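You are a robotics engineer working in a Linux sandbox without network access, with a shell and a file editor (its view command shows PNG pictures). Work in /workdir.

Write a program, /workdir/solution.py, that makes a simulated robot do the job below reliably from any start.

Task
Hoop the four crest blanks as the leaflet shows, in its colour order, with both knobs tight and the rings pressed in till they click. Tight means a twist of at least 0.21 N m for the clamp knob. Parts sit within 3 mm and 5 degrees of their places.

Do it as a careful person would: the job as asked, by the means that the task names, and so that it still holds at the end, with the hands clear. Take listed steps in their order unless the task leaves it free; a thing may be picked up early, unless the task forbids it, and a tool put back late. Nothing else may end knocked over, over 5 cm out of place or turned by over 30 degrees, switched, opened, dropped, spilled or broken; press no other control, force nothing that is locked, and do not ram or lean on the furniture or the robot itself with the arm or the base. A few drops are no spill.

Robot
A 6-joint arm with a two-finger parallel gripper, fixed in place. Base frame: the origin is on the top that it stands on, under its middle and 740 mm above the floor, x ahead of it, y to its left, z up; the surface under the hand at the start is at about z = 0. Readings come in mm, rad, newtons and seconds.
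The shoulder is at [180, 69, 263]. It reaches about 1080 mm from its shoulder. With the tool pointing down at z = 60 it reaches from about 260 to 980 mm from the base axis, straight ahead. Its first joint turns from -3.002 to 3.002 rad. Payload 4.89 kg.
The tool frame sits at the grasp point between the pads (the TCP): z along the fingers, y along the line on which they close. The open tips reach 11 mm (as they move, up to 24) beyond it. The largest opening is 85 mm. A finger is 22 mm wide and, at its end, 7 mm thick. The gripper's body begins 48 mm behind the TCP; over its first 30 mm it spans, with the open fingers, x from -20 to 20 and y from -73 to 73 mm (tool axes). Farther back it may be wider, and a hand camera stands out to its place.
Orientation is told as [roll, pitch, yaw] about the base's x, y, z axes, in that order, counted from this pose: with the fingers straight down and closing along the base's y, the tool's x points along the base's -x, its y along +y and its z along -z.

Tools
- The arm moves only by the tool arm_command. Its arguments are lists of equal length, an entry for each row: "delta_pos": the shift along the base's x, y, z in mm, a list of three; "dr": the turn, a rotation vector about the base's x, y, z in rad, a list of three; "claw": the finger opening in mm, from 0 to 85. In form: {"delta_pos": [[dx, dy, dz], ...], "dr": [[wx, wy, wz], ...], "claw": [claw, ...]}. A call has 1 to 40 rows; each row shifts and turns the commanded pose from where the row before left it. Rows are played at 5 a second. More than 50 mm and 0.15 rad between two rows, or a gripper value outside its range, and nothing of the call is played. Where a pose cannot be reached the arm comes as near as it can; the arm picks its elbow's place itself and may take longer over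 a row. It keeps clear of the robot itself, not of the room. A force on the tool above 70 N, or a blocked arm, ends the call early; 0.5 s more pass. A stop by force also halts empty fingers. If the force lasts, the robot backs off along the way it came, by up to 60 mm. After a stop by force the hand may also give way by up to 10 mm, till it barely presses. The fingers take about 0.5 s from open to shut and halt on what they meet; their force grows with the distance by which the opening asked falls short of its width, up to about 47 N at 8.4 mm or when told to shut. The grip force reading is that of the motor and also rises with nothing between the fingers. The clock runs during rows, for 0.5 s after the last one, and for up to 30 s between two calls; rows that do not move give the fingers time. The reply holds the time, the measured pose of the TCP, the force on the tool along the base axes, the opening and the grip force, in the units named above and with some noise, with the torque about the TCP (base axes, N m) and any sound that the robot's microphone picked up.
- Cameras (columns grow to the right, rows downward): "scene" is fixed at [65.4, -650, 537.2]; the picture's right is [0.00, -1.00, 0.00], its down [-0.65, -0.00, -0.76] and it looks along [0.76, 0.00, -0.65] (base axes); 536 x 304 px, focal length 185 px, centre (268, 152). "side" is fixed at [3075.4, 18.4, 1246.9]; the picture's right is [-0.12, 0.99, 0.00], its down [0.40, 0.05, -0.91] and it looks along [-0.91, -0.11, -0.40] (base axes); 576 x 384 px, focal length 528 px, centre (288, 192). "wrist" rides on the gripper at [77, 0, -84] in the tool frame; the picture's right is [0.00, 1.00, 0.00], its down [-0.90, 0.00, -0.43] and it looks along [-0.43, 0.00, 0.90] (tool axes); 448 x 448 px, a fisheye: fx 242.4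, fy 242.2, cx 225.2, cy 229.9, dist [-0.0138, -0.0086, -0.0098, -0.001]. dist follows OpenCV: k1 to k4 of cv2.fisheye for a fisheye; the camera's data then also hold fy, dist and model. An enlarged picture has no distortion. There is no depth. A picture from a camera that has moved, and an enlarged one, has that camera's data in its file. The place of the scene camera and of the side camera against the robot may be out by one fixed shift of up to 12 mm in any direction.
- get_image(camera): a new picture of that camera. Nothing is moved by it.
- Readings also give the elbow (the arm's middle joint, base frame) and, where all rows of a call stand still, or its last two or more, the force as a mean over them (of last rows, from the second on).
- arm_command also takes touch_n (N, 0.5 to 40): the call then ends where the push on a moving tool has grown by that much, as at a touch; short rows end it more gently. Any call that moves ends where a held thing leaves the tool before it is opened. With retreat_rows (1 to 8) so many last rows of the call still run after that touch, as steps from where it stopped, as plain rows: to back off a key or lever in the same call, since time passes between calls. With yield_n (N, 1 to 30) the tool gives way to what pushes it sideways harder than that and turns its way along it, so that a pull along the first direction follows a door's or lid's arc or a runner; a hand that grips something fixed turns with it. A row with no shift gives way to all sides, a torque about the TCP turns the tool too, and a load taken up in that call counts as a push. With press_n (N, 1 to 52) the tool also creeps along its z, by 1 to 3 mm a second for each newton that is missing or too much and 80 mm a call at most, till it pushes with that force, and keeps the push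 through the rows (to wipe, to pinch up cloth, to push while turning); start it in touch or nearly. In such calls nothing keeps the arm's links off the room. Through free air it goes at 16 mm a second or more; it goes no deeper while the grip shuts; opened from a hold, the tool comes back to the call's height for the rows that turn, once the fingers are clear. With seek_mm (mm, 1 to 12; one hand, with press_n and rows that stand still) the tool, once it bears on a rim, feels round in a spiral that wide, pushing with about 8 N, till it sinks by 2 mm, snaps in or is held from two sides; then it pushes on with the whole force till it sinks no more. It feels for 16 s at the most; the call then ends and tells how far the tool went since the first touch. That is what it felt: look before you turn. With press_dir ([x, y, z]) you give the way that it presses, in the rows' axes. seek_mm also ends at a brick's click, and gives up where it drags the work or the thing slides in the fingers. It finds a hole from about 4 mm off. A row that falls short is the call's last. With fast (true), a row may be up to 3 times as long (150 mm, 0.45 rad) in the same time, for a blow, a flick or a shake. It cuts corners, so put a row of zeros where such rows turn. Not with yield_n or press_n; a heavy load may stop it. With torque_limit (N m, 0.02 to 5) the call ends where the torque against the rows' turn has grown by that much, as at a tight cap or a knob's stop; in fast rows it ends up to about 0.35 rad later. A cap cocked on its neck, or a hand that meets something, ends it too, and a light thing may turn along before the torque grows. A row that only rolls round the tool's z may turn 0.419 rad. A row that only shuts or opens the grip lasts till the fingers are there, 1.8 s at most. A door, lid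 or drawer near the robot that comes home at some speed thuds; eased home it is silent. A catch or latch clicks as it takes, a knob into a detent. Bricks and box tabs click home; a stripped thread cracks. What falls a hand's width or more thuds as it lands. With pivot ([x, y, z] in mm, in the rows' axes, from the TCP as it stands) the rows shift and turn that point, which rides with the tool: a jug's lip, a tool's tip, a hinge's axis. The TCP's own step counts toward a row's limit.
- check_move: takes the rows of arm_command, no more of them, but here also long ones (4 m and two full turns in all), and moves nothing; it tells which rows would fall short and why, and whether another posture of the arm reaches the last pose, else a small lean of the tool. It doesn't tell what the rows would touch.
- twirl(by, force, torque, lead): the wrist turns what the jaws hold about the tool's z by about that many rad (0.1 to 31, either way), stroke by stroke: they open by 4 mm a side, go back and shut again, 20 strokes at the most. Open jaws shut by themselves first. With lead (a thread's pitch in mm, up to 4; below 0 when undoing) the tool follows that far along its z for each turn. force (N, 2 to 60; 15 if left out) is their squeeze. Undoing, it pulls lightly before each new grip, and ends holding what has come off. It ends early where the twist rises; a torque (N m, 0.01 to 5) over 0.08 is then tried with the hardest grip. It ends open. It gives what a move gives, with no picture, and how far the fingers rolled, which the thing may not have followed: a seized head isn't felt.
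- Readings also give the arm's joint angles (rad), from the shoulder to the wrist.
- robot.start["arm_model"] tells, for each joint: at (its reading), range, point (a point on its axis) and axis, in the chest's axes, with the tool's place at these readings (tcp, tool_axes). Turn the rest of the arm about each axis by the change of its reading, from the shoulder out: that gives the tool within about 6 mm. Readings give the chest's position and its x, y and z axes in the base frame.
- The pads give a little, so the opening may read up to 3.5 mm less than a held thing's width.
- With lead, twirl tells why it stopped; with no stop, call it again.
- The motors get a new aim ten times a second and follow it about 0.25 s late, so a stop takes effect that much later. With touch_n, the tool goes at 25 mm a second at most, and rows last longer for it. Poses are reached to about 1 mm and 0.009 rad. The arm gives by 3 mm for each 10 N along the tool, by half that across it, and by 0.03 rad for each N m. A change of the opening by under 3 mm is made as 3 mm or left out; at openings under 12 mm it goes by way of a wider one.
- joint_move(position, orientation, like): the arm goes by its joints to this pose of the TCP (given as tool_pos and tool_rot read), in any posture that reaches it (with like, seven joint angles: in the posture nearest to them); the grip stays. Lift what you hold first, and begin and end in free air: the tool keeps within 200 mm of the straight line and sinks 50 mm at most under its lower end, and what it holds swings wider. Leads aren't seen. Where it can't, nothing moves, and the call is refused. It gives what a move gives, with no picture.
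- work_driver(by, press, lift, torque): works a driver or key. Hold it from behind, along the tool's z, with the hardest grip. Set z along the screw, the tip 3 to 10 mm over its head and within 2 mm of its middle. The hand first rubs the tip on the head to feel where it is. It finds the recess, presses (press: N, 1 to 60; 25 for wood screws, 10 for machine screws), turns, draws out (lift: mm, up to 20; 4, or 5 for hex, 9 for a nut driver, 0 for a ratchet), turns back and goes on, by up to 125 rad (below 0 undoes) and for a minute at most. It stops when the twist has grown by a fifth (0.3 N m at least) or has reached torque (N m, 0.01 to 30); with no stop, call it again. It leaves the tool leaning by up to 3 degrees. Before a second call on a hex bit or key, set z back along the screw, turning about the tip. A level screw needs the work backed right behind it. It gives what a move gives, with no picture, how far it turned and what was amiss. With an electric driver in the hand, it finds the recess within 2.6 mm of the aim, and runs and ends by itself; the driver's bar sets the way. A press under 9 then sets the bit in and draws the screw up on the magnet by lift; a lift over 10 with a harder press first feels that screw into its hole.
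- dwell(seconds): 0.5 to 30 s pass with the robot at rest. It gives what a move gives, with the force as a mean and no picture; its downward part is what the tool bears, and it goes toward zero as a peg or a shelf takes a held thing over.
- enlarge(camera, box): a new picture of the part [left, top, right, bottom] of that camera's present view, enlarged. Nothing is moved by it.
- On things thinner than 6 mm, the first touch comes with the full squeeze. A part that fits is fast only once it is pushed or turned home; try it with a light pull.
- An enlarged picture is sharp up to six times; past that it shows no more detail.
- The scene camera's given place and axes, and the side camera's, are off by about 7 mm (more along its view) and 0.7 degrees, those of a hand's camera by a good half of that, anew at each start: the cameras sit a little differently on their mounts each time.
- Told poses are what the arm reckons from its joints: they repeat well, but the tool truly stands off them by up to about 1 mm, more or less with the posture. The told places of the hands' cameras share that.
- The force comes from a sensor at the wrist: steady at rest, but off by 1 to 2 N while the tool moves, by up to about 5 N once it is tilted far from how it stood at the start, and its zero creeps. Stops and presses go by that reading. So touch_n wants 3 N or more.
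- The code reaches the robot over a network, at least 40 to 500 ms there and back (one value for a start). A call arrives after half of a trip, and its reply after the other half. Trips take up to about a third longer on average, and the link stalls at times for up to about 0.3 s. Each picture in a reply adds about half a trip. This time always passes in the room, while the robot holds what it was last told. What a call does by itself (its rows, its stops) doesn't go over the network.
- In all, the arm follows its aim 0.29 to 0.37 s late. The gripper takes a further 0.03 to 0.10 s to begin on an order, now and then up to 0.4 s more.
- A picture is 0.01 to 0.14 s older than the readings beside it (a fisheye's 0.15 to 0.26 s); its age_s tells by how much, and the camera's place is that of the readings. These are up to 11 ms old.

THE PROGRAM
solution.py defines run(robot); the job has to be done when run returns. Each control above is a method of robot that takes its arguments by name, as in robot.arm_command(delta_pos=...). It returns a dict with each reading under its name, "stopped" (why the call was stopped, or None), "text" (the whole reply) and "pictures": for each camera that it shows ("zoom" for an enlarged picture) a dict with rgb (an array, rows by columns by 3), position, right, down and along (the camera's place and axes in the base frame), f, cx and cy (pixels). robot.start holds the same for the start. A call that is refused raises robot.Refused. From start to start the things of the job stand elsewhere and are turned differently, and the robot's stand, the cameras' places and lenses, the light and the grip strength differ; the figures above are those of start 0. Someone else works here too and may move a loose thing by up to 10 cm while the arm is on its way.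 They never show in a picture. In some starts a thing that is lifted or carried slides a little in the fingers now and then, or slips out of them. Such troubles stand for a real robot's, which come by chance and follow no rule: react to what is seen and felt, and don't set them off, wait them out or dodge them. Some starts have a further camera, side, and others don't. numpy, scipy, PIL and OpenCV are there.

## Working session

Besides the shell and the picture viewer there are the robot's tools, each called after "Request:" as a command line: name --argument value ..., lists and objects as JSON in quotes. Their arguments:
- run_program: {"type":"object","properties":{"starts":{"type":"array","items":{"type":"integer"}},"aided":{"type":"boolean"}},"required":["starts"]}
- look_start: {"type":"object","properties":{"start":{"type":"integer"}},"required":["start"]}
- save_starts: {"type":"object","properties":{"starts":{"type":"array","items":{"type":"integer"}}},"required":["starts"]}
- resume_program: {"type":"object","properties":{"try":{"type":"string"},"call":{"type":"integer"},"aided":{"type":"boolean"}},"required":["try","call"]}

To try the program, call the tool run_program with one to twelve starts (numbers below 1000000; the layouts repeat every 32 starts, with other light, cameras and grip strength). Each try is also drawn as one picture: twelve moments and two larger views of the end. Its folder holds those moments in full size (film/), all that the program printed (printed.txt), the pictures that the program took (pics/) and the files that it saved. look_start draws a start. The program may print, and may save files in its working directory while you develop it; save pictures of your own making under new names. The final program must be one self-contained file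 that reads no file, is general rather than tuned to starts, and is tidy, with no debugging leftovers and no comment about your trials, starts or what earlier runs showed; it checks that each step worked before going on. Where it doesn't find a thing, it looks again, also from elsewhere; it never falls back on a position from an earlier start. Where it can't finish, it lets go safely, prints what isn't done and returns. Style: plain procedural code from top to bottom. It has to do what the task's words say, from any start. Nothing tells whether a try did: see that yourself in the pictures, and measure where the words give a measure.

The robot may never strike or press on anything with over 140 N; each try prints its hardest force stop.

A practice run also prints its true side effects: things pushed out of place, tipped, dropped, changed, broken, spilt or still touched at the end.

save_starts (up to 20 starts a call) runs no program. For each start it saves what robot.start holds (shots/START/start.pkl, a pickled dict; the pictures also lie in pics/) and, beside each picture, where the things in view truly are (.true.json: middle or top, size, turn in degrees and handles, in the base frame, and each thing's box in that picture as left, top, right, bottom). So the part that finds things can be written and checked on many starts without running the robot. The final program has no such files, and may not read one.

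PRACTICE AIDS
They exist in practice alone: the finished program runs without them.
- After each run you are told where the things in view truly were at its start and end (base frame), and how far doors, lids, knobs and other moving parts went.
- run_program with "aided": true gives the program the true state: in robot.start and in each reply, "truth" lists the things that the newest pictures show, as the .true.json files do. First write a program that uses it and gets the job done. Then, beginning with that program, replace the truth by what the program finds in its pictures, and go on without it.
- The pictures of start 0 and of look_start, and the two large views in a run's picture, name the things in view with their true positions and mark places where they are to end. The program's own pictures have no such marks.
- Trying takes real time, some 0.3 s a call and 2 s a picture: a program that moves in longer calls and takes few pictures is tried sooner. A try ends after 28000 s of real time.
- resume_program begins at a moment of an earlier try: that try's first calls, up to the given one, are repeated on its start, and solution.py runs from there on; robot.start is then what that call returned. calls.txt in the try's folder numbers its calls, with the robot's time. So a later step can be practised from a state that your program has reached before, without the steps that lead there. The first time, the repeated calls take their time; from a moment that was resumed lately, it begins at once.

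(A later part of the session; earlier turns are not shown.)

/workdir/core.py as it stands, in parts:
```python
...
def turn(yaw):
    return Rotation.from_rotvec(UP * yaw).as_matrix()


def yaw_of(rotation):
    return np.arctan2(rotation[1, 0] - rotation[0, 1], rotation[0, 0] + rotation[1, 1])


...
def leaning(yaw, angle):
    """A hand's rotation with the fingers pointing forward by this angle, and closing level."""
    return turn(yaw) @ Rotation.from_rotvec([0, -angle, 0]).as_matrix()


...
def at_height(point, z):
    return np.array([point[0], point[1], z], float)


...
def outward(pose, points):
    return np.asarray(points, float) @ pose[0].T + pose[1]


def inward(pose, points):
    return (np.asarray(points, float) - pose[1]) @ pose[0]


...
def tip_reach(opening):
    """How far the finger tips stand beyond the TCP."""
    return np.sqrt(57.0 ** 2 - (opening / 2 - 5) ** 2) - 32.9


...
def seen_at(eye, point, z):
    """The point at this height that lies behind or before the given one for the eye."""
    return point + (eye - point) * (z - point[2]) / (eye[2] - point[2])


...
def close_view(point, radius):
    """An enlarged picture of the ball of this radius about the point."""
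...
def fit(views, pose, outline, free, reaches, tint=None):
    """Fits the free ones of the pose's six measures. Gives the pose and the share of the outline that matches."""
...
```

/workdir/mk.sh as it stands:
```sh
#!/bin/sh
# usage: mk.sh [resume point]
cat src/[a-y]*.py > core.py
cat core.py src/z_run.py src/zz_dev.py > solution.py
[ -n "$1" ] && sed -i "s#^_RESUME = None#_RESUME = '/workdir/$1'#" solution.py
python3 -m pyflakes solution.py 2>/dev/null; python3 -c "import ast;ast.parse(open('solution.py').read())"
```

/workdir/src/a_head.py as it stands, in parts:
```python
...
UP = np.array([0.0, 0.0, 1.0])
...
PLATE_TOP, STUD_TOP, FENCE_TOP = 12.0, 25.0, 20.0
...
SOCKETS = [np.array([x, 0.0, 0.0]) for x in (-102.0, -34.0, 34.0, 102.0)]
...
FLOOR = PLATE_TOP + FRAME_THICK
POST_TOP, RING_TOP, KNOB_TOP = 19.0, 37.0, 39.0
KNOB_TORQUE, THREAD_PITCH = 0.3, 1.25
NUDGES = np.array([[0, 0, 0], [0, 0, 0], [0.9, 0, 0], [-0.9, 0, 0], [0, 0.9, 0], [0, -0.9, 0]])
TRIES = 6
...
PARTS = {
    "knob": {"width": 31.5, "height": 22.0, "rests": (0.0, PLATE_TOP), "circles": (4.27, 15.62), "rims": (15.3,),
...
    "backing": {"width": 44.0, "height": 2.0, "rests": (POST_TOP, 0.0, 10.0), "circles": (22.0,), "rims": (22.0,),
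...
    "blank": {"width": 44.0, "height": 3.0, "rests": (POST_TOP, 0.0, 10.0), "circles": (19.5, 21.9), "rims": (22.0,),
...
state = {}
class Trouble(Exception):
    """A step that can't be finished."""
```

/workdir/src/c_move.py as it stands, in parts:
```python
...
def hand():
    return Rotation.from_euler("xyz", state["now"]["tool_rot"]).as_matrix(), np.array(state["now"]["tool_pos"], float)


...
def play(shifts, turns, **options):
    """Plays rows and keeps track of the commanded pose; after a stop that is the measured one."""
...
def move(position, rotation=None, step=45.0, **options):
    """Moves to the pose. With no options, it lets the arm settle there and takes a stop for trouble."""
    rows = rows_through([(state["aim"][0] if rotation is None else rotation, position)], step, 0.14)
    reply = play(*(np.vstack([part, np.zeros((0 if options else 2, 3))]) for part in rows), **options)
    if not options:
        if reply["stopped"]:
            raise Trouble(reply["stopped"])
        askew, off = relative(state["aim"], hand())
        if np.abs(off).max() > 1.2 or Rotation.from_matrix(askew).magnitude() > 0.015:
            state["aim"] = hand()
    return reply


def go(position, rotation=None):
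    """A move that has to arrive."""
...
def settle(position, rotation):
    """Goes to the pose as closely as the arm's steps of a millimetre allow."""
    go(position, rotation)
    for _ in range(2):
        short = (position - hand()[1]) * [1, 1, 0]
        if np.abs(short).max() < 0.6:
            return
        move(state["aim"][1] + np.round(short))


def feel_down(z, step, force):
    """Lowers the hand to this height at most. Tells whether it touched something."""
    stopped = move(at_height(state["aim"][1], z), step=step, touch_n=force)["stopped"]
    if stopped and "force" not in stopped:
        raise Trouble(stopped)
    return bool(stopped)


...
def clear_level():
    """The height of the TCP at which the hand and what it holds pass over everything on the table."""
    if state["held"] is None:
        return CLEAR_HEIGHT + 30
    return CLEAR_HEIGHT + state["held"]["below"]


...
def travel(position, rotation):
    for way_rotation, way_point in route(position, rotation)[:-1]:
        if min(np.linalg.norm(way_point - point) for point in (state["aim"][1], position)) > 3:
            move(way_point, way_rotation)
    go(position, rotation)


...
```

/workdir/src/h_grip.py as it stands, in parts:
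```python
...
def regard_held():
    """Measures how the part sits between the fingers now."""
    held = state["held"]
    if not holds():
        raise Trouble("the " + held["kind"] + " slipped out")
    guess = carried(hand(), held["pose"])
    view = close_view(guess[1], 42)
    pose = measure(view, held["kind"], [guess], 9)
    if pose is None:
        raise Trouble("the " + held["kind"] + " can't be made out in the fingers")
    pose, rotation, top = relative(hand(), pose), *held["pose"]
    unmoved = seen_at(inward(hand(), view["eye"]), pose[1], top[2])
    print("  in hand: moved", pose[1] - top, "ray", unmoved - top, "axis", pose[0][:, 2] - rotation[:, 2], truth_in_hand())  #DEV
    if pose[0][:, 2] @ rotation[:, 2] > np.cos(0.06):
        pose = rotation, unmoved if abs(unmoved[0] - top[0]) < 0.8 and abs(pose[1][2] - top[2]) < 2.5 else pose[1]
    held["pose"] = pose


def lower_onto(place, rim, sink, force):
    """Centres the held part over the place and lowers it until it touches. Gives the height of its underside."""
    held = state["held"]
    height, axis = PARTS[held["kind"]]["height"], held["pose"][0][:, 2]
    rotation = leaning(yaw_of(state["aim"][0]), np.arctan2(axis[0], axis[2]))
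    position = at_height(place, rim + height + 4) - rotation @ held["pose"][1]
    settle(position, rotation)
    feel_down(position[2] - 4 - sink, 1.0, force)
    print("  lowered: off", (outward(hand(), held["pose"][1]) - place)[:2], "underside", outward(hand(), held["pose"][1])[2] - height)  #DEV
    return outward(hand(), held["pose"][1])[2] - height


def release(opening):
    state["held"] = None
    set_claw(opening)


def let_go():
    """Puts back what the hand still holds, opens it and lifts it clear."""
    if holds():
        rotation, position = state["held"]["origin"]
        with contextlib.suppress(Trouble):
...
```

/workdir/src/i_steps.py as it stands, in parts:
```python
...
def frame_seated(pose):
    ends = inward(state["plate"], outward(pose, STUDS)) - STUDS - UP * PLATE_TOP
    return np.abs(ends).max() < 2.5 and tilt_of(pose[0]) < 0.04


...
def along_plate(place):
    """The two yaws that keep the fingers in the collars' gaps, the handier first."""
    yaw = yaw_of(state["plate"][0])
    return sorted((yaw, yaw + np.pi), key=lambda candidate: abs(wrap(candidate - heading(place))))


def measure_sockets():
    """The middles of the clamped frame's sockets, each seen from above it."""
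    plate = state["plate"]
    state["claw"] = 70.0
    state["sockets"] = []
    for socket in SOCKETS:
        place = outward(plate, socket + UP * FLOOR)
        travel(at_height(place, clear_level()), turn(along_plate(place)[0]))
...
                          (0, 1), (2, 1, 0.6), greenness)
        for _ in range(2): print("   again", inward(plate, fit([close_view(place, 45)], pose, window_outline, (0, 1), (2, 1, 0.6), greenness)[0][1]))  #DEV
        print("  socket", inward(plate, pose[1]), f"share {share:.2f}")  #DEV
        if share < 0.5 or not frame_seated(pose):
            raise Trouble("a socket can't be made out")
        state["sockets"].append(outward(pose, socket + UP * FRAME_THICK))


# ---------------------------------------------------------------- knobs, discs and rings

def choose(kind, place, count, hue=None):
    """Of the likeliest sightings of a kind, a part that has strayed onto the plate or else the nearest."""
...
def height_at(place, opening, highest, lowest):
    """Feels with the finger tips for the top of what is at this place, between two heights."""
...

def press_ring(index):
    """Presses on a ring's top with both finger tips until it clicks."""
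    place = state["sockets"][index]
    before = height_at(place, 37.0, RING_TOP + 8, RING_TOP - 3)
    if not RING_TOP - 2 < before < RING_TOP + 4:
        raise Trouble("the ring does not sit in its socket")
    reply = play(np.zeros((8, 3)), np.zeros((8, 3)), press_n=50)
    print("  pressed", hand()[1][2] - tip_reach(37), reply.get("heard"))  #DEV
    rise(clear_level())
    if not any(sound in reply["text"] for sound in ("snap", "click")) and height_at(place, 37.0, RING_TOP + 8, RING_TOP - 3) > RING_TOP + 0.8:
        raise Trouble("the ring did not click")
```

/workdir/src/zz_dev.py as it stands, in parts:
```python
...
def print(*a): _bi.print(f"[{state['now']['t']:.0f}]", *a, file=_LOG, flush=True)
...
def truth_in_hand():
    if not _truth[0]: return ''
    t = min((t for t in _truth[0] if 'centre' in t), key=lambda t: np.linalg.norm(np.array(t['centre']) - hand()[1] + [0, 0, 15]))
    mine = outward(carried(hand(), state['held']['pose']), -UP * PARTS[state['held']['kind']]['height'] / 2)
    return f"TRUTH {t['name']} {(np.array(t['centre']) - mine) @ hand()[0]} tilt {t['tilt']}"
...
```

```bash
cd /workdir; python3 - <<'E'
p='src/i_steps.py'; s=open(p).read()
old=s[s.index('def press_ring('):]
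new='''def press_ring(index):
    """Presses on a ring's top with both finger tips, harder and harder, until it clicks."""
    place = state["sockets"][index]
    if not RING_TOP - 2 < height_at(place, 32.0, RING_TOP + 8, RING_TOP - 3) < RING_TOP + 4:
        raise Trouble("the ring does not sit in its socket")
    for pushes in range(1, 13):
        reply = play([-UP, -UP, 0 * UP], np.zeros((3, 3)))
        clicked = any(sound in (reply.get("heard") or "") for sound in ("snap", "click"))
        print("  pressed", hand()[1][2] - tip_reach(32), reply["ft_force"], reply.get("heard"))  #DEV
        if clicked or reply["stopped"] or reply["ft_force"][2] > 52:
            break
    play([UP * pushes] * 2, np.zeros((2, 3)))
    if not clicked and height_at(place, 32.0, RING_TOP + 8, RING_TOP - 3) > RING_TOP + 0.6:
        raise Trouble("the ring did not click")
'''
s=s.replace(old,new)
old=s[s.index('def measure_sockets():'):s.index('# ---------------------------------------------------------------- knobs')]
new='''def measure_sockets():
    """The middles of the clamped frame's sockets: each is seen from above, and an even row is laid through them."""
    plate = state["plate"]
    state["claw"] = 70.0
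    offsets = []
    for socket in SOCKETS:
        place = outward(plate, socket + UP * FLOOR)
        travel(at_height(place, clear_level()), turn(along_plate(place)[0]))
        pose, share = fit([close_view(place, 45)], (plate[0], outward(plate, UP * PLATE_TOP)), window_outline,
                          (0, 1), (2, 1, 0.6), greenness)
        print("  socket", inward(plate, pose[1]), f"share {share:.2f}")  #DEV
        if share < 0.4 or not frame_seated(pose):
            raise Trouble("a socket can't be made out")
        offsets.append(inward(plate, pose[1]))
    along, sideways, _ = np.transpose(offsets)
    row = np.polyfit([socket[0] for socket in SOCKETS], sideways, 1)
    state["sockets"] = [outward(plate, socket + [along.mean(), np.polyval(row, socket[0]), FLOOR]) for socket in SOCKETS]


'''
s=s.replace(old,new)
open(p,'w').write(s)
p='src/c_move.py'; s=open(p).read()
s=s.replace('''        if reply["stopped"]:
            raise Trouble(reply["stopped"])
        askew''','''        if reply["stopped"] and state["held"] is None and "left the tool" in reply["stopped"]:
            return move(position, rotation, step)
        if reply["stopped"]:
            raise Trouble(reply["stopped"])
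        askew''')
s=s.replace('''    go(position, rotation)
    for _ in range(2):
        short = (position - hand()[1]) * [1, 1, 0]
        if np.abs(short).max() < 0.6:
            return
        move(state["aim"][1] + np.round(short))
''','''    go(position, rotation)
    short = (position - hand()[1]) * [1, 1, 0]
    if np.abs(short).max() > 0.7:
        move(state["aim"][1] + np.round(0.8 * short))
''')
open(p,'w').write(s)
p='src/a_head.py'; s=open(p).read()
s=s.replace('NUDGES = np.array([[0, 0, 0], [0, 0, 0], [0.9, 0, 0], [-0.9, 0, 0], [0, 0.9, 0], [0, -0.9, 0]])','''NUDGES = [np.zeros(3)] + [size * np.array(way) for size in (0.45, 0.9)
                          for way in ((1, 0, 0), (-1, 0, 0), (0, 1, 0), (0, -1, 0))]''')
open(p,'w').write(s)
p='src/h_grip.py'; s=open(p).read()
old=s[s.index('    unmoved = seen_at('):s.index('def lower_onto')]
new='''    print("  in hand: moved", pose[1] - top, "axis", pose[0][:, 2] - rotation[:, 2], truth_in_hand())  #DEV
    if pose[0][:, 2] @ rotation[:, 2] > np.cos(0.04):
        depth = (pose[1][2] + top[2]) / 2 if abs(pose[1][2] - top[2]) < 1.5 else pose[1][2]
        pose = rotation, seen_at(inward(hand(), view["eye"]), pose[1], depth)
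    held["pose"] = pose


'''
s=s.replace(old,new)
old=s[s.index('def lower_onto'):s.index('def release(')]
new='''def lower_onto(place, rim, sink, force):
    """Centres the held part over the place and lowers it until it touches. Gives the height of its underside."""
    held = state["held"]
    axis = held["pose"][0][:, 2]
    underside = outward(held["pose"], -UP * PARTS[held["kind"]]["height"])
    rotation = leaning(yaw_of(state["aim"][0]), np.arctan2(axis[0], axis[2]))
    position = at_height(place, rim + 4) - rotation @ underside
    settle(position, rotation)
    print("  settled: off", (outward(hand(), underside) - place)[:2])  #DEV
    if held["kind"] != "knob":
        # A slight tilt about the TCP makes up for what the arm's steps leave over.
        lever, short = hand()[0] @ underside, at_height(place - outward(hand(), underside), 0)
        tilt = np.clip(np.cross(lever, short) / (lever @ lever), -0.03, 0.03) * [1, 1, 0]
        move(state["aim"][1], Rotation.from_rotvec(tilt).as_matrix() @ state["aim"][0])
        print("  tilted: off", (outward(hand(), underside) - place)[:2])  #DEV
    feel_down(position[2] - 4 - sink, 1.0, force)
    print("  lowered: off", (outward(hand(), underside) - place)[:2], "underside", outward(hand(), underside)[2].round(2))  #DEV
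    return outward(hand(), underside)[2]


'''
s=s.replace(old,new)
open(p,'w').write(s)
E
./mk.sh; cat > rep.sh <<'E'
#!/bin/sh
# short report of runs
for d in "$@"; do echo "== $d $(tail -1 $d/log.txt | cut -c1-60) lowered:$(grep -c lowered $d/log.txt) calls:$(tail -1 $d/calls.log | cut -d' ' -f1)"; grep "TROUBLE\|Stopped\|Not done\|Error" $d/log.txt | cut -c1-170 | head -${N:-12}; grep -h "hardest press\|leant on\|thud\|crack" $d/calls.log | head -1 | cut -c1-300; done
E
chmod +x rep.sh
```

```text
(no output)
```

Request:
run_program --starts '[2,4,3,9]' --aided true

```text
start 2: the program ran to its end; ended at 1405 s after 612 calls; force stops 0; side effects: none; picture: runs/019_start2/film.png
truly, at the start (base frame, mm): crest frame middle [449.0, 214.0, 20.0], turned -136.0 degrees; backing disc middle [431.0, -211.0, 20.0], turned 49.0 degrees; crest blank middle [748.0, 381.0, 21.0], turned 46.0 degrees; backing disc middle [375.0, -161.0, 20.0], turned 49.0 degrees; crest blank middle [855.0, 276.0, 21.0], turned 46.0 degrees; backing disc middle [319.0, -111.0, 20.0], turned 49.0 degrees; crest blank middle [694.0, 433.0, 21.0], turned 46.0 degrees; backing disc middle [263.0, -62.0, 20.0], turned 49.0 degrees; crest blank middle [802.0, 328.0, 21.0], turned 46.0 degrees; clamp knob middle [511.0, -172.0, 11.0], turned -124.0 degrees; clamp knob middle [779.0, 219.0, 11.0], turned 152.0 degrees; hoop ring middle [218.0, -203.0, 7.0], turned 172.0 degrees; hoop ring middle [556.0, -5.0, 7.0], turned -66.0 degrees; hoop ring middle [734.0, 166.0, 7.0], turned -148.0 degrees; hoop ring middle [663.0, 9.0, 7.0], turned -89.0 degrees; frame rest middle [495.0, 243.0, 6.0], turned 51.0 degrees
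truly, at the end (base frame, mm): crest frame middle [549.0, 89.0, 20.0], turned 45.0 degrees; backing disc middle [477.0, 16.0, 18.0], turned 141.0 degrees; crest blank middle [476.0, 17.0, 21.0], turned 72.0 degrees; backing disc middle [524.0, 65.0, 18.0], turned 143.0 degrees; crest blank middle [525.0, 66.0, 21.0], turned 80.0 degrees; backing disc middle [621.0, 161.0, 18.0], turned 119.0 degrees; crest blank middle [572.0, 113.0, 21.0], turned 67.0 degrees; backing disc middle [572.0, 113.0, 18.0], turned 107.0 degrees; crest blank middle [620.0, 161.0, 21.0], turned 76.0 degrees; clamp knob middle [421.0, -22.0, 28.0], turned -105.0 degrees; clamp knob middle [658.0, 216.0, 28.0], turned 166.0 degrees; hoop ring middle [621.0, 161.0, 30.0], turned -7.0 degrees; hoop ring middle [476.0, 17.0, 30.0], turned 12.0 degrees; hoop ring middle [573.0, 113.0, 30.0], turned -98.0 degrees; hoop ring middle [524.0, 65.0, 30.0], turned -32.0 degrees; frame rest middle [495.0, 243.0, 6.0], turned 51.0 degrees

start 4: the program ran to its end; ended at 1445 s after 689 calls; force stops 0; side effects: none; picture: runs/019_start4/film.png
truly, at the start (base frame, mm): crest frame middle [159.0, -526.0, 16.0], turned 88.0 degrees; backing disc middle [436.0, -914.0, 20.0], turned 80.0 degrees; crest blank middle [282.0, -250.0, 21.0], turned 84.0 degrees; backing disc middle [362.0, -902.0, 20.0], turned 80.0 degrees; crest blank middle [431.0, -265.0, 21.0], turned 84.0 degrees; backing disc middle [288.0, -890.0, 20.0], turned 80.0 degrees; crest blank middle [207.0, -243.0, 21.0], turned 84.0 degrees; backing disc middle [214.0, -877.0, 20.0], turned 80.0 degrees; crest blank middle [357.0, -258.0, 21.0], turned 84.0 degrees; clamp knob middle [151.0, -791.0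, 11.0], turned -171.0 degrees; clamp knob middle [499.0, -518.0, 11.0], turned 106.0 degrees; hoop ring middle [455.0, -686.0, 7.0], turned 36.0 degrees; hoop ring middle [399.0, -579.0, 7.0], turned -44.0 degrees; hoop ring middle [305.0, -792.0, 7.0], turned 91.0 degrees; hoop ring middle [474.0, -392.0, 7.0], turned 103.0 degrees; blank board middle [319.0, -254.0, 10.0], turned 84.0 degrees
truly, at the end (base frame, mm): crest frame middle [325.0, -551.0, 20.0], turned 90.0 degrees; backing disc middle [325.0, -449.0, 18.0], turned 91.0 degrees; crest blank middle [324.0, -653.0, 21.0], turned 66.0 degrees; backing disc middle [325.0, -516.0, 18.0], turned 69.0 degrees; crest blank middle [325.0, -585.0, 21.0], turned 47.0 degrees; backing disc middle [324.0, -653.0, 18.0], turned 75.0 degrees; crest blank middle [325.0, -516.0, 21.0], turned 82.0 degrees; backing disc middle [325.0, -585.0, 18.0], turned 78.0 degrees; crest blank middle [326.0, -449.0, 21.0], turned 56.0 degrees; clamp knob middle [313.0, -718.0, 28.0], turned -131.0 degrees; clamp knob middle [313.0, -382.0, 28.0], turned 110.0 degrees; hoop ring middle [325.0, -585.0, 30.0], turned 16.0 degrees; hoop ring middle [325.0, -653.0, 30.0], turned -123.0 degrees; hoop ring middle [325.0, -449.0, 30.0], turned 83.0 degrees; hoop ring middle [325.0, -517.0, 30.0], turned 70.0 degrees; frame rest middle [202.0, -592.0, 6.0], turned 93.0 degrees

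start 3: the program ran to its end; ended at 1206 s after 492 calls; force stops 0; side effects: none; picture: runs/019_start3/film.png
truly, at the start (base frame, mm): crest frame middle [556.0, -147.0, 19.0], turned 164.0 degrees; backing disc middle [236.0, -383.0, 20.0], turned 0.0 degrees; crest blank middle [904.0, -233.0, 21.0], turned -18.0 degrees; backing disc middle [236.0, -308.0, 20.0], turned 0.0 degrees; crest blank middle [857.0, -375.0, 21.0], turned -18.0 degrees; backing disc middle [236.0, -233.0, 20.0], turned 0.0 degrees; crest blank middle [928.0, -162.0, 21.0], turned -18.0 degrees; backing disc middle [237.0, -158.0, 20.0], turned 0.0 degrees; crest blank middle [881.0, -304.0, 21.0], turned -18.0 degrees; clamp knob middle [312.0, -189.0, 11.0], turned 24.0 degrees; clamp knob middle [471.0, -354.0, 11.0], turned -12.0 degrees; hoop ring middle [681.0, -441.0, 7.0], turned 154.0 degrees; hoop ring middle [333.0, -345.0, 7.0], turned -47.0 degrees; hoop ring middle [580.0, -436.0, 7.0], turned 3.0 degrees; hoop ring middle [772.0, -420.0, 7.0], turned 11.0 degrees; backing board middle [236.0, -271.0, 10.0], turned 0.0 degrees
truly, at the end (base frame, mm): crest frame middle [550.0, -275.0, 20.0], turned 0.0 degrees; crest blank middle [448.0, -274.0, 21.0], turned 7.0 degrees; crest blank middle [516.0, -276.0, 21.0], turned 15.0 degrees; crest blank middle [584.0, -275.0, 21.0], turned 8.0 degrees; backing disc middle [652.0, -275.0, 18.0], turned 98.0 degrees; crest blank middle [652.0, -275.0, 21.0], turned 12.0 degrees; clamp knob middle [382.0, -263.0, 28.0], turned 39.0 degrees; clamp knob middle [718.0, -263.0, 28.0], turned 27.0 degrees; hoop ring middle [584.0, -275.0, 30.0], turned -161.0 degrees; hoop ring middle [448.0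, -275.0, 30.0], turned 39.0 degrees; hoop ring middle [516.0, -275.0, 30.0], turned 54.0 degrees; hoop ring middle [652.0, -275.0, 30.0], turned 51.0 degrees; frame rest middle [535.0, -113.0, 6.0], turned -16.0 degrees; blank board middle [893.0, -269.0, 10.0], turned -18.0 degrees; hooping leaflet middle [665.0, 98.0, 133.0], turned 0.0 degrees

start 9: the program ran to its end; ended at 780 s after 299 calls; force stops 0; side effects: none; picture: runs/019_start9/film.png
truly, at the start (base frame, mm): crest frame middle [620.0, 227.0, 20.0], turned 20.0 degrees; backing disc middle [853.0, 449.0, 20.0], turned -175.0 degrees; crest blank middle [211.0, 303.0, 21.0], turned -173.0 degrees; backing disc middle [860.0, 374.0, 20.0], turned -175.0 degrees; crest blank middle [192.0, 452.0, 21.0], turned -173.0 degrees; backing disc middle [866.0, 299.0, 20.0], turned -175.0 degrees; crest blank middle [220.0, 228.0, 21.0], turned -173.0 degrees; backing disc middle [873.0, 225.0, 20.0], turned -175.0 degrees; crest blank middle [201.0, 377.0, 21.0], turned -173.0 degrees; clamp knob middle [666.0, 420.0, 11.0], turned -19.0 degrees; clamp knob middle [401.0, 479.0, 11.0], turned 35.0 degrees; hoop ring middle [514.0, 423.0, 7.0], turned 140.0 degrees; hoop ring middle [308.0, 456.0, 7.0], turned -43.0 degrees; hoop ring middle [625.0, 156.0, 7.0], turned 103.0 degrees; hoop ring middle [392.0, 407.0, 7.0], turned -2.0 degrees; blank board middle [206.0, 340.0, 10.0], turned -173.0 degrees
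truly, at the end (base frame, mm): crest frame middle [549.0, 325.0, 20.0], turned -180.0 degrees; backing disc middle [853.0, 449.0, 20.0], turned -175.0 degrees; crest blank middle [211.0, 303.0, 21.0], turned -173.0 degrees; backing disc middle [858.0, 378.0, 20.0], turned -178.0 degrees; crest blank middle [192.0, 452.0, 21.0], turned -173.0 degrees; backing disc middle [866.0, 299.0, 20.0], turned -175.0 degrees; crest blank middle [220.0, 228.0, 21.0], turned -173.0 degrees; backing disc middle [873.0, 225.0, 20.0], turned -175.0 degrees; crest blank middle [201.0, 377.0, 21.0], turned -173.0 degrees; clamp knob middle [718.0, 313.0, 28.0], turned 3.0 degrees; clamp knob middle [382.0, 313.0, 28.0], turned 36.0 degrees; hoop ring middle [514.0, 423.0, 7.0], turned 140.0 degrees; hoop ring middle [308.0, 456.0, 7.0], turned -43.0 degrees; hoop ring middle [625.0, 156.0, 7.0], turned 103.0 degrees; hoop ring middle [392.0, 407.0, 7.0], turned -2.0 degrees; backing board middle [863.0, 337.0, 10.0], turned -175.0 degrees
```

```bash
cd /workdir; ./rep.sh runs/019_start*; echo; grep -v "stock" runs/019_start9/log.txt | cut -c1-220 | tail -60
```

```text
== runs/019_start2 [1404] END lowered:16 calls:612
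[116] TROUBLE fit_knob (0,) the knob was not gripped
[554] TROUBLE lay_disc ('backing', 0) no backing where one was seen
[596] TROUBLE lay_disc ('backing', 0) no backing where one was seen
[642] TROUBLE lay_disc ('backing', 0) the backing can't be made out in the fingers
[688] TROUBLE lay_disc ('backing', 0) no backing where one was seen
[757] TROUBLE lay_disc ('backing', 1) no backing where one was seen
[797] TROUBLE lay_disc ('backing', 1) no backing where one was seen
[824] TROUBLE lay_disc ('backing', 1) no backing where one was seen
[853] TROUBLE lay_disc ('backing', 1) no backing where one was seen
[880] TROUBLE lay_disc ('backing', 1) no backing where one was seen
[1002] TROUBLE lay_disc ('backing', 3) the backing can't be made out in the fingers
[1337] TROUBLE set_ring (3,) stopped in row 16: the held thing left the tool; the commanded pose is now the measured one
== runs/019_start3 [1206] END lowered:16 calls:492
[672] TROUBLE lay_disc ('backing', 3) the backing can't be made out in the fingers
[738] TROUBLE lay_disc ('backing', 3) the backing can't be made out in the fingers
[800] TROUBLE lay_disc ('backing', 3) the backing can't be made out in the fingers
== runs/019_start4 [1445] END lowered:22 calls:689
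[576] TROUBLE lay_disc ('backing', 2) the backing can't be made out in the fingers
[638] TROUBLE lay_disc ('backing', 2) the backing can't be made out in the fingers
[699] TROUBLE lay_disc ('backing', 2) the backing can't be made out in the fingers
[762] TROUBLE lay_disc ('backing', 2) the backing can't be made out in the fingers
[856] TROUBLE lay_disc ('backing', 3) the backing can't be made out in the fingers
[913] TROUBLE lay_disc ('backing', 3) the backing can't be made out in the fingers
[969] TROUBLE lay_disc ('backing', 3) the backing can't be made out in the fingers
[1026] TROUBLE lay_disc ('backing', 3) the backing can't be made out in the fingers
[1083] TROUBLE lay_disc ('backing', 3) the backing can't be made out in the fingers
== runs/019_start9 [780] END lowered:4 calls:299
[117] TROUBLE fit_knob (0,) stopped in row 11: the held thing left the tool; the commanded pose is now the measured one
[532] TROUBLE lay_disc ('backing', 0) the backing can't be made out in the fingers
[583] TROUBLE lay_disc ('backing', 0) the backing can't be made out in the fingers
[632] TROUBLE lay_disc ('backing', 0) the backing can't be made out in the fingers
[681] TROUBLE lay_disc ('backing', 0) the backing can't be made out in the fingers
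[735] TROUBLE lay_disc ('backing', 0) the backing can't be made out in the fingers
[777] TROUBLE lay_disc ('backing', 0) no backing where one was seen
[777] Stopped: no backing where one was seen
[777] Not done: backing 1, backing 2, backing 3, backing 4, blank 1, blank 2, blank 3, blank 4, ring 1, pressing ring 1, ring 2, pressing ring 2, ring 3, pressing ring 3,

[183]   lowered: off [-0.02  0.42] underside 23.34
[200]   height 45.440524096682005
[337]   height 39.440524096682
[339] STEP knob 2 114
[344]   measure knob score 0.70 share 0.79 [399.35 479.22  24.82] [ 0.   -0.05  0.  ] colour [53.45 51.69 50.89]
[344]   take knob [400.75 480.41  22.  ] swing 0.0 lean [ 0.  0. -0.]
[353]   measure knob score 0.72 share 0.90 [382.28 315.25  66.17] [-0.   -0.03 -0.  ] colour [43.56 40.7  38.29]
[353]   in hand: moved [ 1.14 -1.01 -0.73] axis [-0.02  0.02 -0.  ] TRUTH clamp knob [-1.04 -0.34  0.1 ] tilt 0
[354]   settled: off [-0.15 -0.19]
[356]   lowered: off [0.05 0.31] underside 23.34
[371]   height 45.540524096682
[508]   height 39.540524096682
[510] STEP finding the sockets 145
[512]   socket [ 0.51  0.02 12.  ] share 0.85
[514]   socket [ 0.57 -0.06 12.  ] share 0.78
[515]   socket [ 0.43  0.25 12.  ] share 0.76
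[517]   socket [ 0.41  0.3  12.  ] share 0.78
[517] STEP backing 1 153
[522]   measure backing score 0.88 share 0.81 [859.83 375.28  20.42] [ 0.01 -0.02  0.  ] colour [188.64 181.89 174.24]
[522]   take backing [859.74 375.26  21.  ] swing 0.0 lean [0. 0. 0.]
[532]   measure backing score 0.68 share 0.76 [651.18 327.7   49.35] [ 0.03 -0.02 -0.  ] colour None
[532] TROUBLE lay_disc ('backing', 0) the backing can't be made out in the fingers
[573]   measure backing score 0.88 share 0.81 [859.3  377.09  20.42] [ 0.01 -0.02 -0.  ] colour [203.12 196.09 188.63]
[573]   take backing [859.24 376.99  21.  ] swing 0.45 lean [0. 0. 0.]
[583]   measure backing score 0.69 share 0.79 [650.53 327.86  48.52] [ 0.02 -0.01  0.  ] colour None
[583] TROUBLE lay_disc ('backing', 0) the backing can't be made out in the fingers
[622]   measure backing score 0.88 share 0.80 [858.7  377.3   20.68] [-0.   -0.02  0.  ] colour [198.41 191.45 183.62]
[622]   take backing [858.77 377.3   21.  ] swing -0.45 lean [0. 0. 0.]
[632]   measure backing score 0.66 share 0.75 [649.44 328.87  50.84] [ 0.03 -0.03  0.  ] colour None
[632] TROUBLE lay_disc ('backing', 0) the backing can't be made out in the fingers
[672]   measure backing score 0.89 share 0.80 [857.35 379.7   20.61] [-0.01 -0.02  0.  ] colour [188.95 181.88 173.92]
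[672]   take backing [857.33 379.74  21.  ] swing -0.9 lean [0. 0. 0.]
[681]   measure backing score 0.68 share 0.74 [652.05 327.17  49.06] [ 0.   -0.04  0.  ] colour None
[681] TROUBLE lay_disc ('backing', 0) the backing can't be made out in the fingers
[724]   measure backing score 0.88 share 0.75 [857.59 380.21  20.85] [ 0.01 -0.01  0.  ] colour [199.2  191.92 183.69]
[724]   take backing [857.64 380.2   21.  ] swing 0.9 lean [0. 0. 0.]
[735]   measure backing score 0.70 share 0.74 [650.26 326.5   48.73] [ 0.02 -0.02  0.  ] colour None
[735] TROUBLE lay_disc ('backing', 0) the backing can't be made out in the fingers
[777]   measure backing score 0.87 share 0.84 [857.58 379.5   21.09] [ 0. -0.  0.] colour None
[777] TROUBLE lay_disc ('backing', 0) no backing where one was seen
[777] Traceback (most recent call last):
  File "solution.py", line 1284, in run
    persist(*steps[0][1:])
    ~~~~~~~^^^^^^^^^^^^^^^
  File "solution.py", line 1256, in persist
    step(*arguments)
    ~~~~^^^^^^^^^^^^
  File "solution.py", line 1209, in lay_disc
    put_in_socket(kind, index)
    ~~~~~~~~~~~~~^^^^^^^^^^^^^
  File "solution.py", line 1199, in put_in_socket
    take(choose(kind, place, len(SOCKETS) - len(state["placed"][kind])))
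    ~~~~^^^^^^^^^^^^^^^^^^^^^^^^^^^^^^^^^^^^^^^^^^^^^^^^^^^^^^^^^^^^^^^^
  File "solution.py", line 906, in take
    raise Trouble("no " + kind + " where one was seen")
<run_path>.Trouble: no backing where one was seen

[777] Stopped: no backing where one was seen
[777] Not done: backing 1, backing 2, backing 3, backing 4, blank 1, blank 2, blank 3, blank 4, ring 1, pressing ring 1, ring 2, pressing ring 2, ring 3, pressing ring 3, ring 4, pressing ring 4
[780] END
```

```bash
cd /workdir; ls; wc -l src/*; cat mk.sh; cat rep.sh; cat src/a_head.py src/b_geom.py src/c_move.py
```

```text
__pycache__
calls.log
core.py
ex1.py
ex2.py
ex3.py
ex4.py
ex5.py
he11.npy
lay.py
lg.sh
lib.py
log.txt
mk.sh
mont.py
off.py
pics
rep.sh
runs
shots
show.py
solution.py
src
start0
t1.py
t10.py
t11.py
t12.py
t2.py
t3.py
t4.py
t5.py
t6.py
t7.py
t8.py
t9.py
v
viz.py
   51 src/a_head.py
   68 src/b_geom.py
  199 src/c_move.py
  104 src/d1_pic.py
  173 src/d2_fit.py
   65 src/e_survey.py
   97 src/f_parts.py
   49 src/g_leaflet.py
  188 src/h_grip.py
  241 src/i_steps.py
   21 src/z_dev0.py
   21 src/z_dev1.py
   58 src/z_run.py
   50 src/zz_dev.py
 1385 total
#!/bin/sh
# usage: mk.sh [resume point]
cat src/[a-y]*.py > core.py
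cat core.py src/z_run.py src/zz_dev.py > solution.py
[ -n "$1" ] && sed -i "s#^_RESUME = None#_RESUME = '/workdir/$1'#" solution.py
python3 -m pyflakes solution.py 2>/dev/null; python3 -c "import ast;ast.parse(open('solution.py').read())"
#!/bin/sh
# short report of runs
for d in "$@"; do echo "== $d $(tail -1 $d/log.txt | cut -c1-60) lowered:$(grep -c lowered $d/log.txt) calls:$(tail -1 $d/calls.log | cut -d' ' -f1)"; grep "TROUBLE\|Stopped\|Not done\|Error" $d/log.txt | cut -c1-170 | head -${N:-12}; grep -h "hardest press\|leant on\|thud\|crack" $d/calls.log | head -1 | cut -c1-300; done
"""Hoops four crest blanks: frame onto the plate, two knobs, backings, blanks in the leaflet's order, rings.

Lengths are in mm and angles in rad. A pose is a pair (rotation matrix, position). The plate's and the
frame's own axes have x along them, y toward the fence and z up. A hand's yaw points from its camera to
its fingers.
"""
import contextlib
import itertools

import cv2
import numpy as np
from scipy import ndimage
from scipy.optimize import least_squares
from scipy.spatial.transform import Rotation

UP = np.array([0.0, 0.0, 1.0])
WRIST_LENGTH, WRIST_LINK, WRIST_NEAREST, ELBOW_BACK = 242.0, 100.0, 290.0, 30.0
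CLEAR_HEIGHT = 45.0

PLATE_TOP, STUD_TOP, FENCE_TOP = 12.0, 25.0, 20.0
STUDS = [np.array([x, 12.0, 0.0]) for x in (-168.0, 168.0)]
SOCKETS = [np.array([x, 0.0, 0.0]) for x in (-102.0, -34.0, 34.0, 102.0)]
FRAME_THICK, COLLAR_TOP = 5.0, 15.0
FLOOR = PLATE_TOP + FRAME_THICK
POST_TOP, RING_TOP, KNOB_TOP = 19.0, 37.0, 39.0
KNOB_TORQUE, THREAD_PITCH = 0.3, 1.25
NUDGES = [np.zeros(3)] + [size * np.array(way) for size in (0.45, 0.9)
                          for way in ((1, 0, 0), (-1, 0, 0), (0, 1, 0), (0, -1, 0))]
TRIES = 6
LEAFLET_LEAN, DRAWING_HEIGHT = np.radians(30), 59.0

# Round parts. rests: the heights that one may lie at, the usual one first. Radii: circles are the edges on its top
# and rims those that show from afar; foot is the lower edge that shows, with its wall facing out (1) or in (-1);
# face is the band that has its colour. hold: how far under its top it is held, and how far up the fingers.
PARTS = {
    "knob": {"width": 31.5, "height": 22.0, "rests": (0.0, PLATE_TOP), "circles": (4.27, 15.62), "rims": (15.3,),
             "flutes": 1.05, "foot": (14.6, 1), "face": (6, 13), "hold": (6.0, 7.0), "claw": 20.0},
    "backing": {"width": 44.0, "height": 2.0, "rests": (POST_TOP, 0.0, 10.0), "circles": (22.0,), "rims": (22.0,),
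                "flutes": 0, "foot": (22.0, 1), "face": (0, 17), "hold": (1.0, 3.5), "claw": 40.0},
    "blank": {"width": 44.0, "height": 3.0, "rests": (POST_TOP, 0.0, 10.0), "circles": (19.5, 21.9), "rims": (22.0,),
              "flutes": 0, "foot": (21.9, 1), "face": (0, 17), "hold": (1.5, 4.0), "claw": 40.0},
    "ring": {"width": 52.0, "height": 15.0, "rests": (0.0, PLATE_TOP), "circles": (18.2,), "rims": (18.2, 25.0),
             "flutes": 0, "foot": (18.3, -1), "face": (19.5, 23.5), "hold": (4.0, 4.0), "claw": 44.0},
}

state = {}


class Trouble(Exception):
    """A step that can't be finished."""


# ---------------------------------------------------------------- geometry

def wrap(angle):
    return (angle + np.pi) % (2 * np.pi) - np.pi


def unit(vector):
    return vector / np.linalg.norm(vector, axis=-1, keepdims=True)


def turn(yaw):
    return Rotation.from_rotvec(UP * yaw).as_matrix()


def yaw_of(rotation):
    return np.arctan2(rotation[1, 0] - rotation[0, 1], rotation[0, 0] + rotation[1, 1])


def lean_of(rotation):
    """The rotation vector, in the turned axes, of the tilt that is left when the yaw is taken out."""
    return Rotation.from_matrix(turn(-yaw_of(rotation)) @ rotation).as_rotvec()


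def leaning(yaw, angle):
    """A hand's rotation with the fingers pointing forward by this angle, and closing level."""
    return turn(yaw) @ Rotation.from_rotvec([0, -angle, 0]).as_matrix()


def tilt_of(rotation):
    return np.arccos(np.clip(rotation[2, 2], -1, 1))


def at_height(point, z):
    return np.array([point[0], point[1], z], float)


def gap(a, b):
    return np.hypot(a[0] - b[0], a[1] - b[1])


def outward(pose, points):
    return np.asarray(points, float) @ pose[0].T + pose[1]


def inward(pose, points):
    return (np.asarray(points, float) - pose[1]) @ pose[0]


def relative(pose, other):
    """The other pose in this one's axes."""
    return pose[0].T @ other[0], inward(pose, other[1])


def carried(pose, other):
    """The pose in the room of one that is given in this one's axes."""
    return pose[0] @ other[0], outward(pose, other[1])


def grid(xs, ys, z):
    x, y = np.meshgrid(xs, ys)
    return np.stack([x, y, np.full(x.shape, float(z))], -1)


def tip_reach(opening):
    """How far the finger tips stand beyond the TCP."""
    return np.sqrt(57.0 ** 2 - (opening / 2 - 5) ** 2) - 32.9


# ---------------------------------------------------------------- moving

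def call(control, **arguments):
    try:
        return getattr(state["robot"], control)(**arguments)
    except state["robot"].Refused as refusal:
        raise Trouble(refusal) from refusal


def read_arm(model):
    """Takes the place of the first joint and the arm's measures from the robot's own model."""
    points = np.array(model["point"], float)
    local = (points - points[0]) @ turn(model["at"][0])
    state["pivot"] = points[0]
    state["aside"] = local[6, 1]
    state["links"] = [np.linalg.norm((local[b] - local[a])[[0, 2]]) for a, b in ((2, 3), (3, 4))]
    state["shoulder"] = state["now"]["chest position"][2]


def hand():
    return Rotation.from_euler("xyz", state["now"]["tool_rot"]).as_matrix(), np.array(state["now"]["tool_pos"], float)


def heading(point):
    """The first joint's angle that puts the hand over this point."""
    x, y = (point - state["pivot"])[:2]
    return np.arctan2(y, x) - np.arcsin(min(1.0, state["aside"] / np.hypot(x, y)))


def farthest(z):
    """How far from the first joint the hand gets at this height, pointing down."""
    above = z + WRIST_LENGTH - state["shoulder"]
    return np.hypot(np.sqrt((sum(state["links"]) - 8) ** 2 - above ** 2) + WRIST_LINK, state["aside"])


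def nearest(z):
    """How near it may come at this height without the elbow going back toward the wall."""
    upper, fore = state["links"]
    under_elbow = min(fore, state["shoulder"] + upper - z - WRIST_LENGTH)
    return max(WRIST_NEAREST, np.hypot(np.sqrt(fore ** 2 - under_elbow ** 2) + WRIST_LINK - ELBOW_BACK, state["aside"]))


def between(point, least, most):
    """The point, moved toward or away from the first joint until its distance lies between these."""
    away = at_height(point - state["pivot"], 0)
    return at_height(state["pivot"] + unit(away) * np.clip(np.linalg.norm(away), least, most), point[2])


def within_reach(point):
    return between(point, nearest(point[2]) + 10, farthest(point[2]) - 15)


def reachable(position, rotation):
    wrist = position + WRIST_LENGTH * rotation[:, 2]
    most = farthest(wrist[2] - WRIST_LENGTH) - WRIST_LINK * (1 - rotation[2, 2]) - 6
    return WRIST_NEAREST < gap(wrist, state["pivot"]) < most and abs(wrap(yaw_of(rotation) - heading(wrist))) < 2.65


def play(shifts, turns, **options):
    """Plays rows and keeps track of the commanded pose; after a stop that is the measured one."""
    for first in range(0, len(shifts), 40):
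        shift, spin = np.array(shifts[first:first + 40], float), np.array(turns[first:first + 40], float)
        reply = call("arm_command", delta_pos=shift.tolist(), dr=spin.tolist(), claw=[float(state["claw"])] * len(shift),
                     **options)
        state["now"] = reply
        rotation, position = state["aim"]
        for step in spin:
            rotation = Rotation.from_rotvec(step).as_matrix() @ rotation
        state["aim"] = rotation, position + shift.sum(0)
        if reply["stopped"] or "press_n" in options or "out of reach" in reply["text"]:
            state["aim"] = hand()
            break
    return reply


def rows_through(poses, step, turn_step):
    """The shifts and turns that lead round the base through these poses, the way that the last joint allows."""
    joints = state["now"]["joint angles"]
    facing, wound = joints[0], joints[0] - joints[6]
    yaw_from = wound + wrap(yaw_of(state["aim"][0]) - wound)
    shifts, turns = [], []
    for (start_rotation, start), (rotation, position) in zip([state["aim"]] + poses, poses):
        facing += wrap(heading(position + WRIST_LENGTH * rotation[:, 2]) - facing)
        yaw_to = facing + wrap(yaw_of(rotation) - facing)
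        lean_from, lean_to = lean_of(start_rotation), lean_of(rotation)
        a, b = (complex(*(point - state["pivot"])[:2]) for point in (start, position))
        length = np.linalg.norm([abs(b) - abs(a), np.angle(b / a) * max(abs(a), abs(b)), position[2] - start[2]])
        angle = abs(yaw_to - yaw_from) + np.linalg.norm(lean_to - lean_from)
        parts = np.linspace(0, 1, int(max(1, np.ceil(length / step), np.ceil(angle / turn_step))) + 1)
        places = (abs(a) + parts * (abs(b) - abs(a))) * np.exp(1j * (np.angle(a) + parts * np.angle(b / a)))
        rotations = (Rotation.from_rotvec(np.outer(yaw_from + parts * (yaw_to - yaw_from), UP))
                     * Rotation.from_rotvec(lean_from + np.outer(parts, lean_to - lean_from)))
        shifts.append(np.diff(np.stack([places.real, places.imag, parts * (position[2] - start[2])], 1), axis=0))
        turns.append((rotations[1:] * rotations[:-1].inv()).as_rotvec())
        yaw_from = yaw_to
    return np.vstack(shifts), np.vstack(turns)


def move(position, rotation=None, step=45.0, **options):
    """Moves to the pose. With no options, it lets the arm settle there and takes a stop for trouble."""
    rows = rows_through([(state["aim"][0] if rotation is None else rotation, position)], step, 0.14)
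    reply = play(*(np.vstack([part, np.zeros((0 if options else 2, 3))]) for part in rows), **options)
    if not options:
        if reply["stopped"] and state["held"] is None and "left the tool" in reply["stopped"]:
            return move(position, rotation, step)
        if reply["stopped"]:
            raise Trouble(reply["stopped"])
        askew, off = relative(state["aim"], hand())
        if np.abs(off).max() > 1.2 or Rotation.from_matrix(askew).magnitude() > 0.015:
            state["aim"] = hand()
    return reply


def go(position, rotation=None):
    """A move that has to arrive."""
    rotation = state["aim"][0] if rotation is None else rotation
    for _ in range(3):
        move(position, rotation)
        askew, off = relative((rotation, position), hand())
        if np.linalg.norm(off) < 2.2 and Rotation.from_matrix(askew).magnitude() < 0.02:
            return
    raise Trouble("the hand did not get to " + str(np.round(position)))


def settle(position, rotation):
    """Goes to the pose as closely as the arm's steps of a millimetre allow."""
    go(position, rotation)
    short = (position - hand()[1]) * [1, 1, 0]
    if np.abs(short).max() > 0.7:
        move(state["aim"][1] + np.round(0.8 * short))


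def feel_down(z, step, force):
    """Lowers the hand to this height at most. Tells whether it touched something."""
    stopped = move(at_height(state["aim"][1], z), step=step, touch_n=force)["stopped"]
    if stopped and "force" not in stopped:
        raise Trouble(stopped)
    return bool(stopped)


def rise(z):
    if state["aim"][1][2] < z - 0.5:
        move(at_height(state["aim"][1], z))


def clear_level():
    """The height of the TCP at which the hand and what it holds pass over everything on the table."""
    if state["held"] is None:
        return CLEAR_HEIGHT + 30
    return CLEAR_HEIGHT + state["held"]["below"]


def open_space(point):
    """The nearest place that is well clear of the leaflet and of both ends of the arm's reach."""
    if state["plate"] is not None:
        point = outward(state["plate"], np.minimum(inward(state["plate"], point), [np.inf, 60, np.inf]))
    return between(point, 390, 870)


def route(position, rotation):
    """The poses that lead over the things on the table to this one; the hand turns only in open space."""
    start_rotation, start = state["aim"]
    start = at_height(start, max(start[2], clear_level()))
    poses = [(start_rotation, start)]
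    if gap(start, position) > 30 or Rotation.from_matrix(rotation @ start_rotation.T).magnitude() > 0.2:
        poses += [(start_rotation, open_space(start)), (rotation, open_space(position))]
    return poses + [(rotation, position)]


def travel(position, rotation):
    for way_rotation, way_point in route(position, rotation)[:-1]:
        if min(np.linalg.norm(way_point - point) for point in (state["aim"][1], position)) > 3:
            move(way_point, way_rotation)
    go(position, rotation)


def can_reach(position, rotation):
    """Asks the arm whether it can travel to above this pose and go down to it, with a little to spare."""
    position = position + 4 * unit(position - open_space(position) + 1e-6 * UP)
    shifts, turns = rows_through(route(at_height(position, clear_level()), rotation) + [(rotation, position)], 150, 0.45)
    return "fall short" not in call("check_move", delta_pos=shifts.tolist(), dr=turns.tolist(),
                                    claw=[state["claw"]] * len(shifts))["text"]


def stand_at(point, rotation):
    """Goes to the nearest place in reach to look from; it leaves the table by way of open space."""
    point = within_reach(point)
    if state["aim"][1][2] < 150:
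        rise(clear_level())
        way_point = open_space(state["aim"][1])
        if gap(way_point, state["aim"][1]) > 3:
            move(way_point)
    move(point, rotation)


def set_claw(opening):
    state["claw"] = opening
    return play(np.zeros((3, 3)), np.zeros((3, 3)))
```

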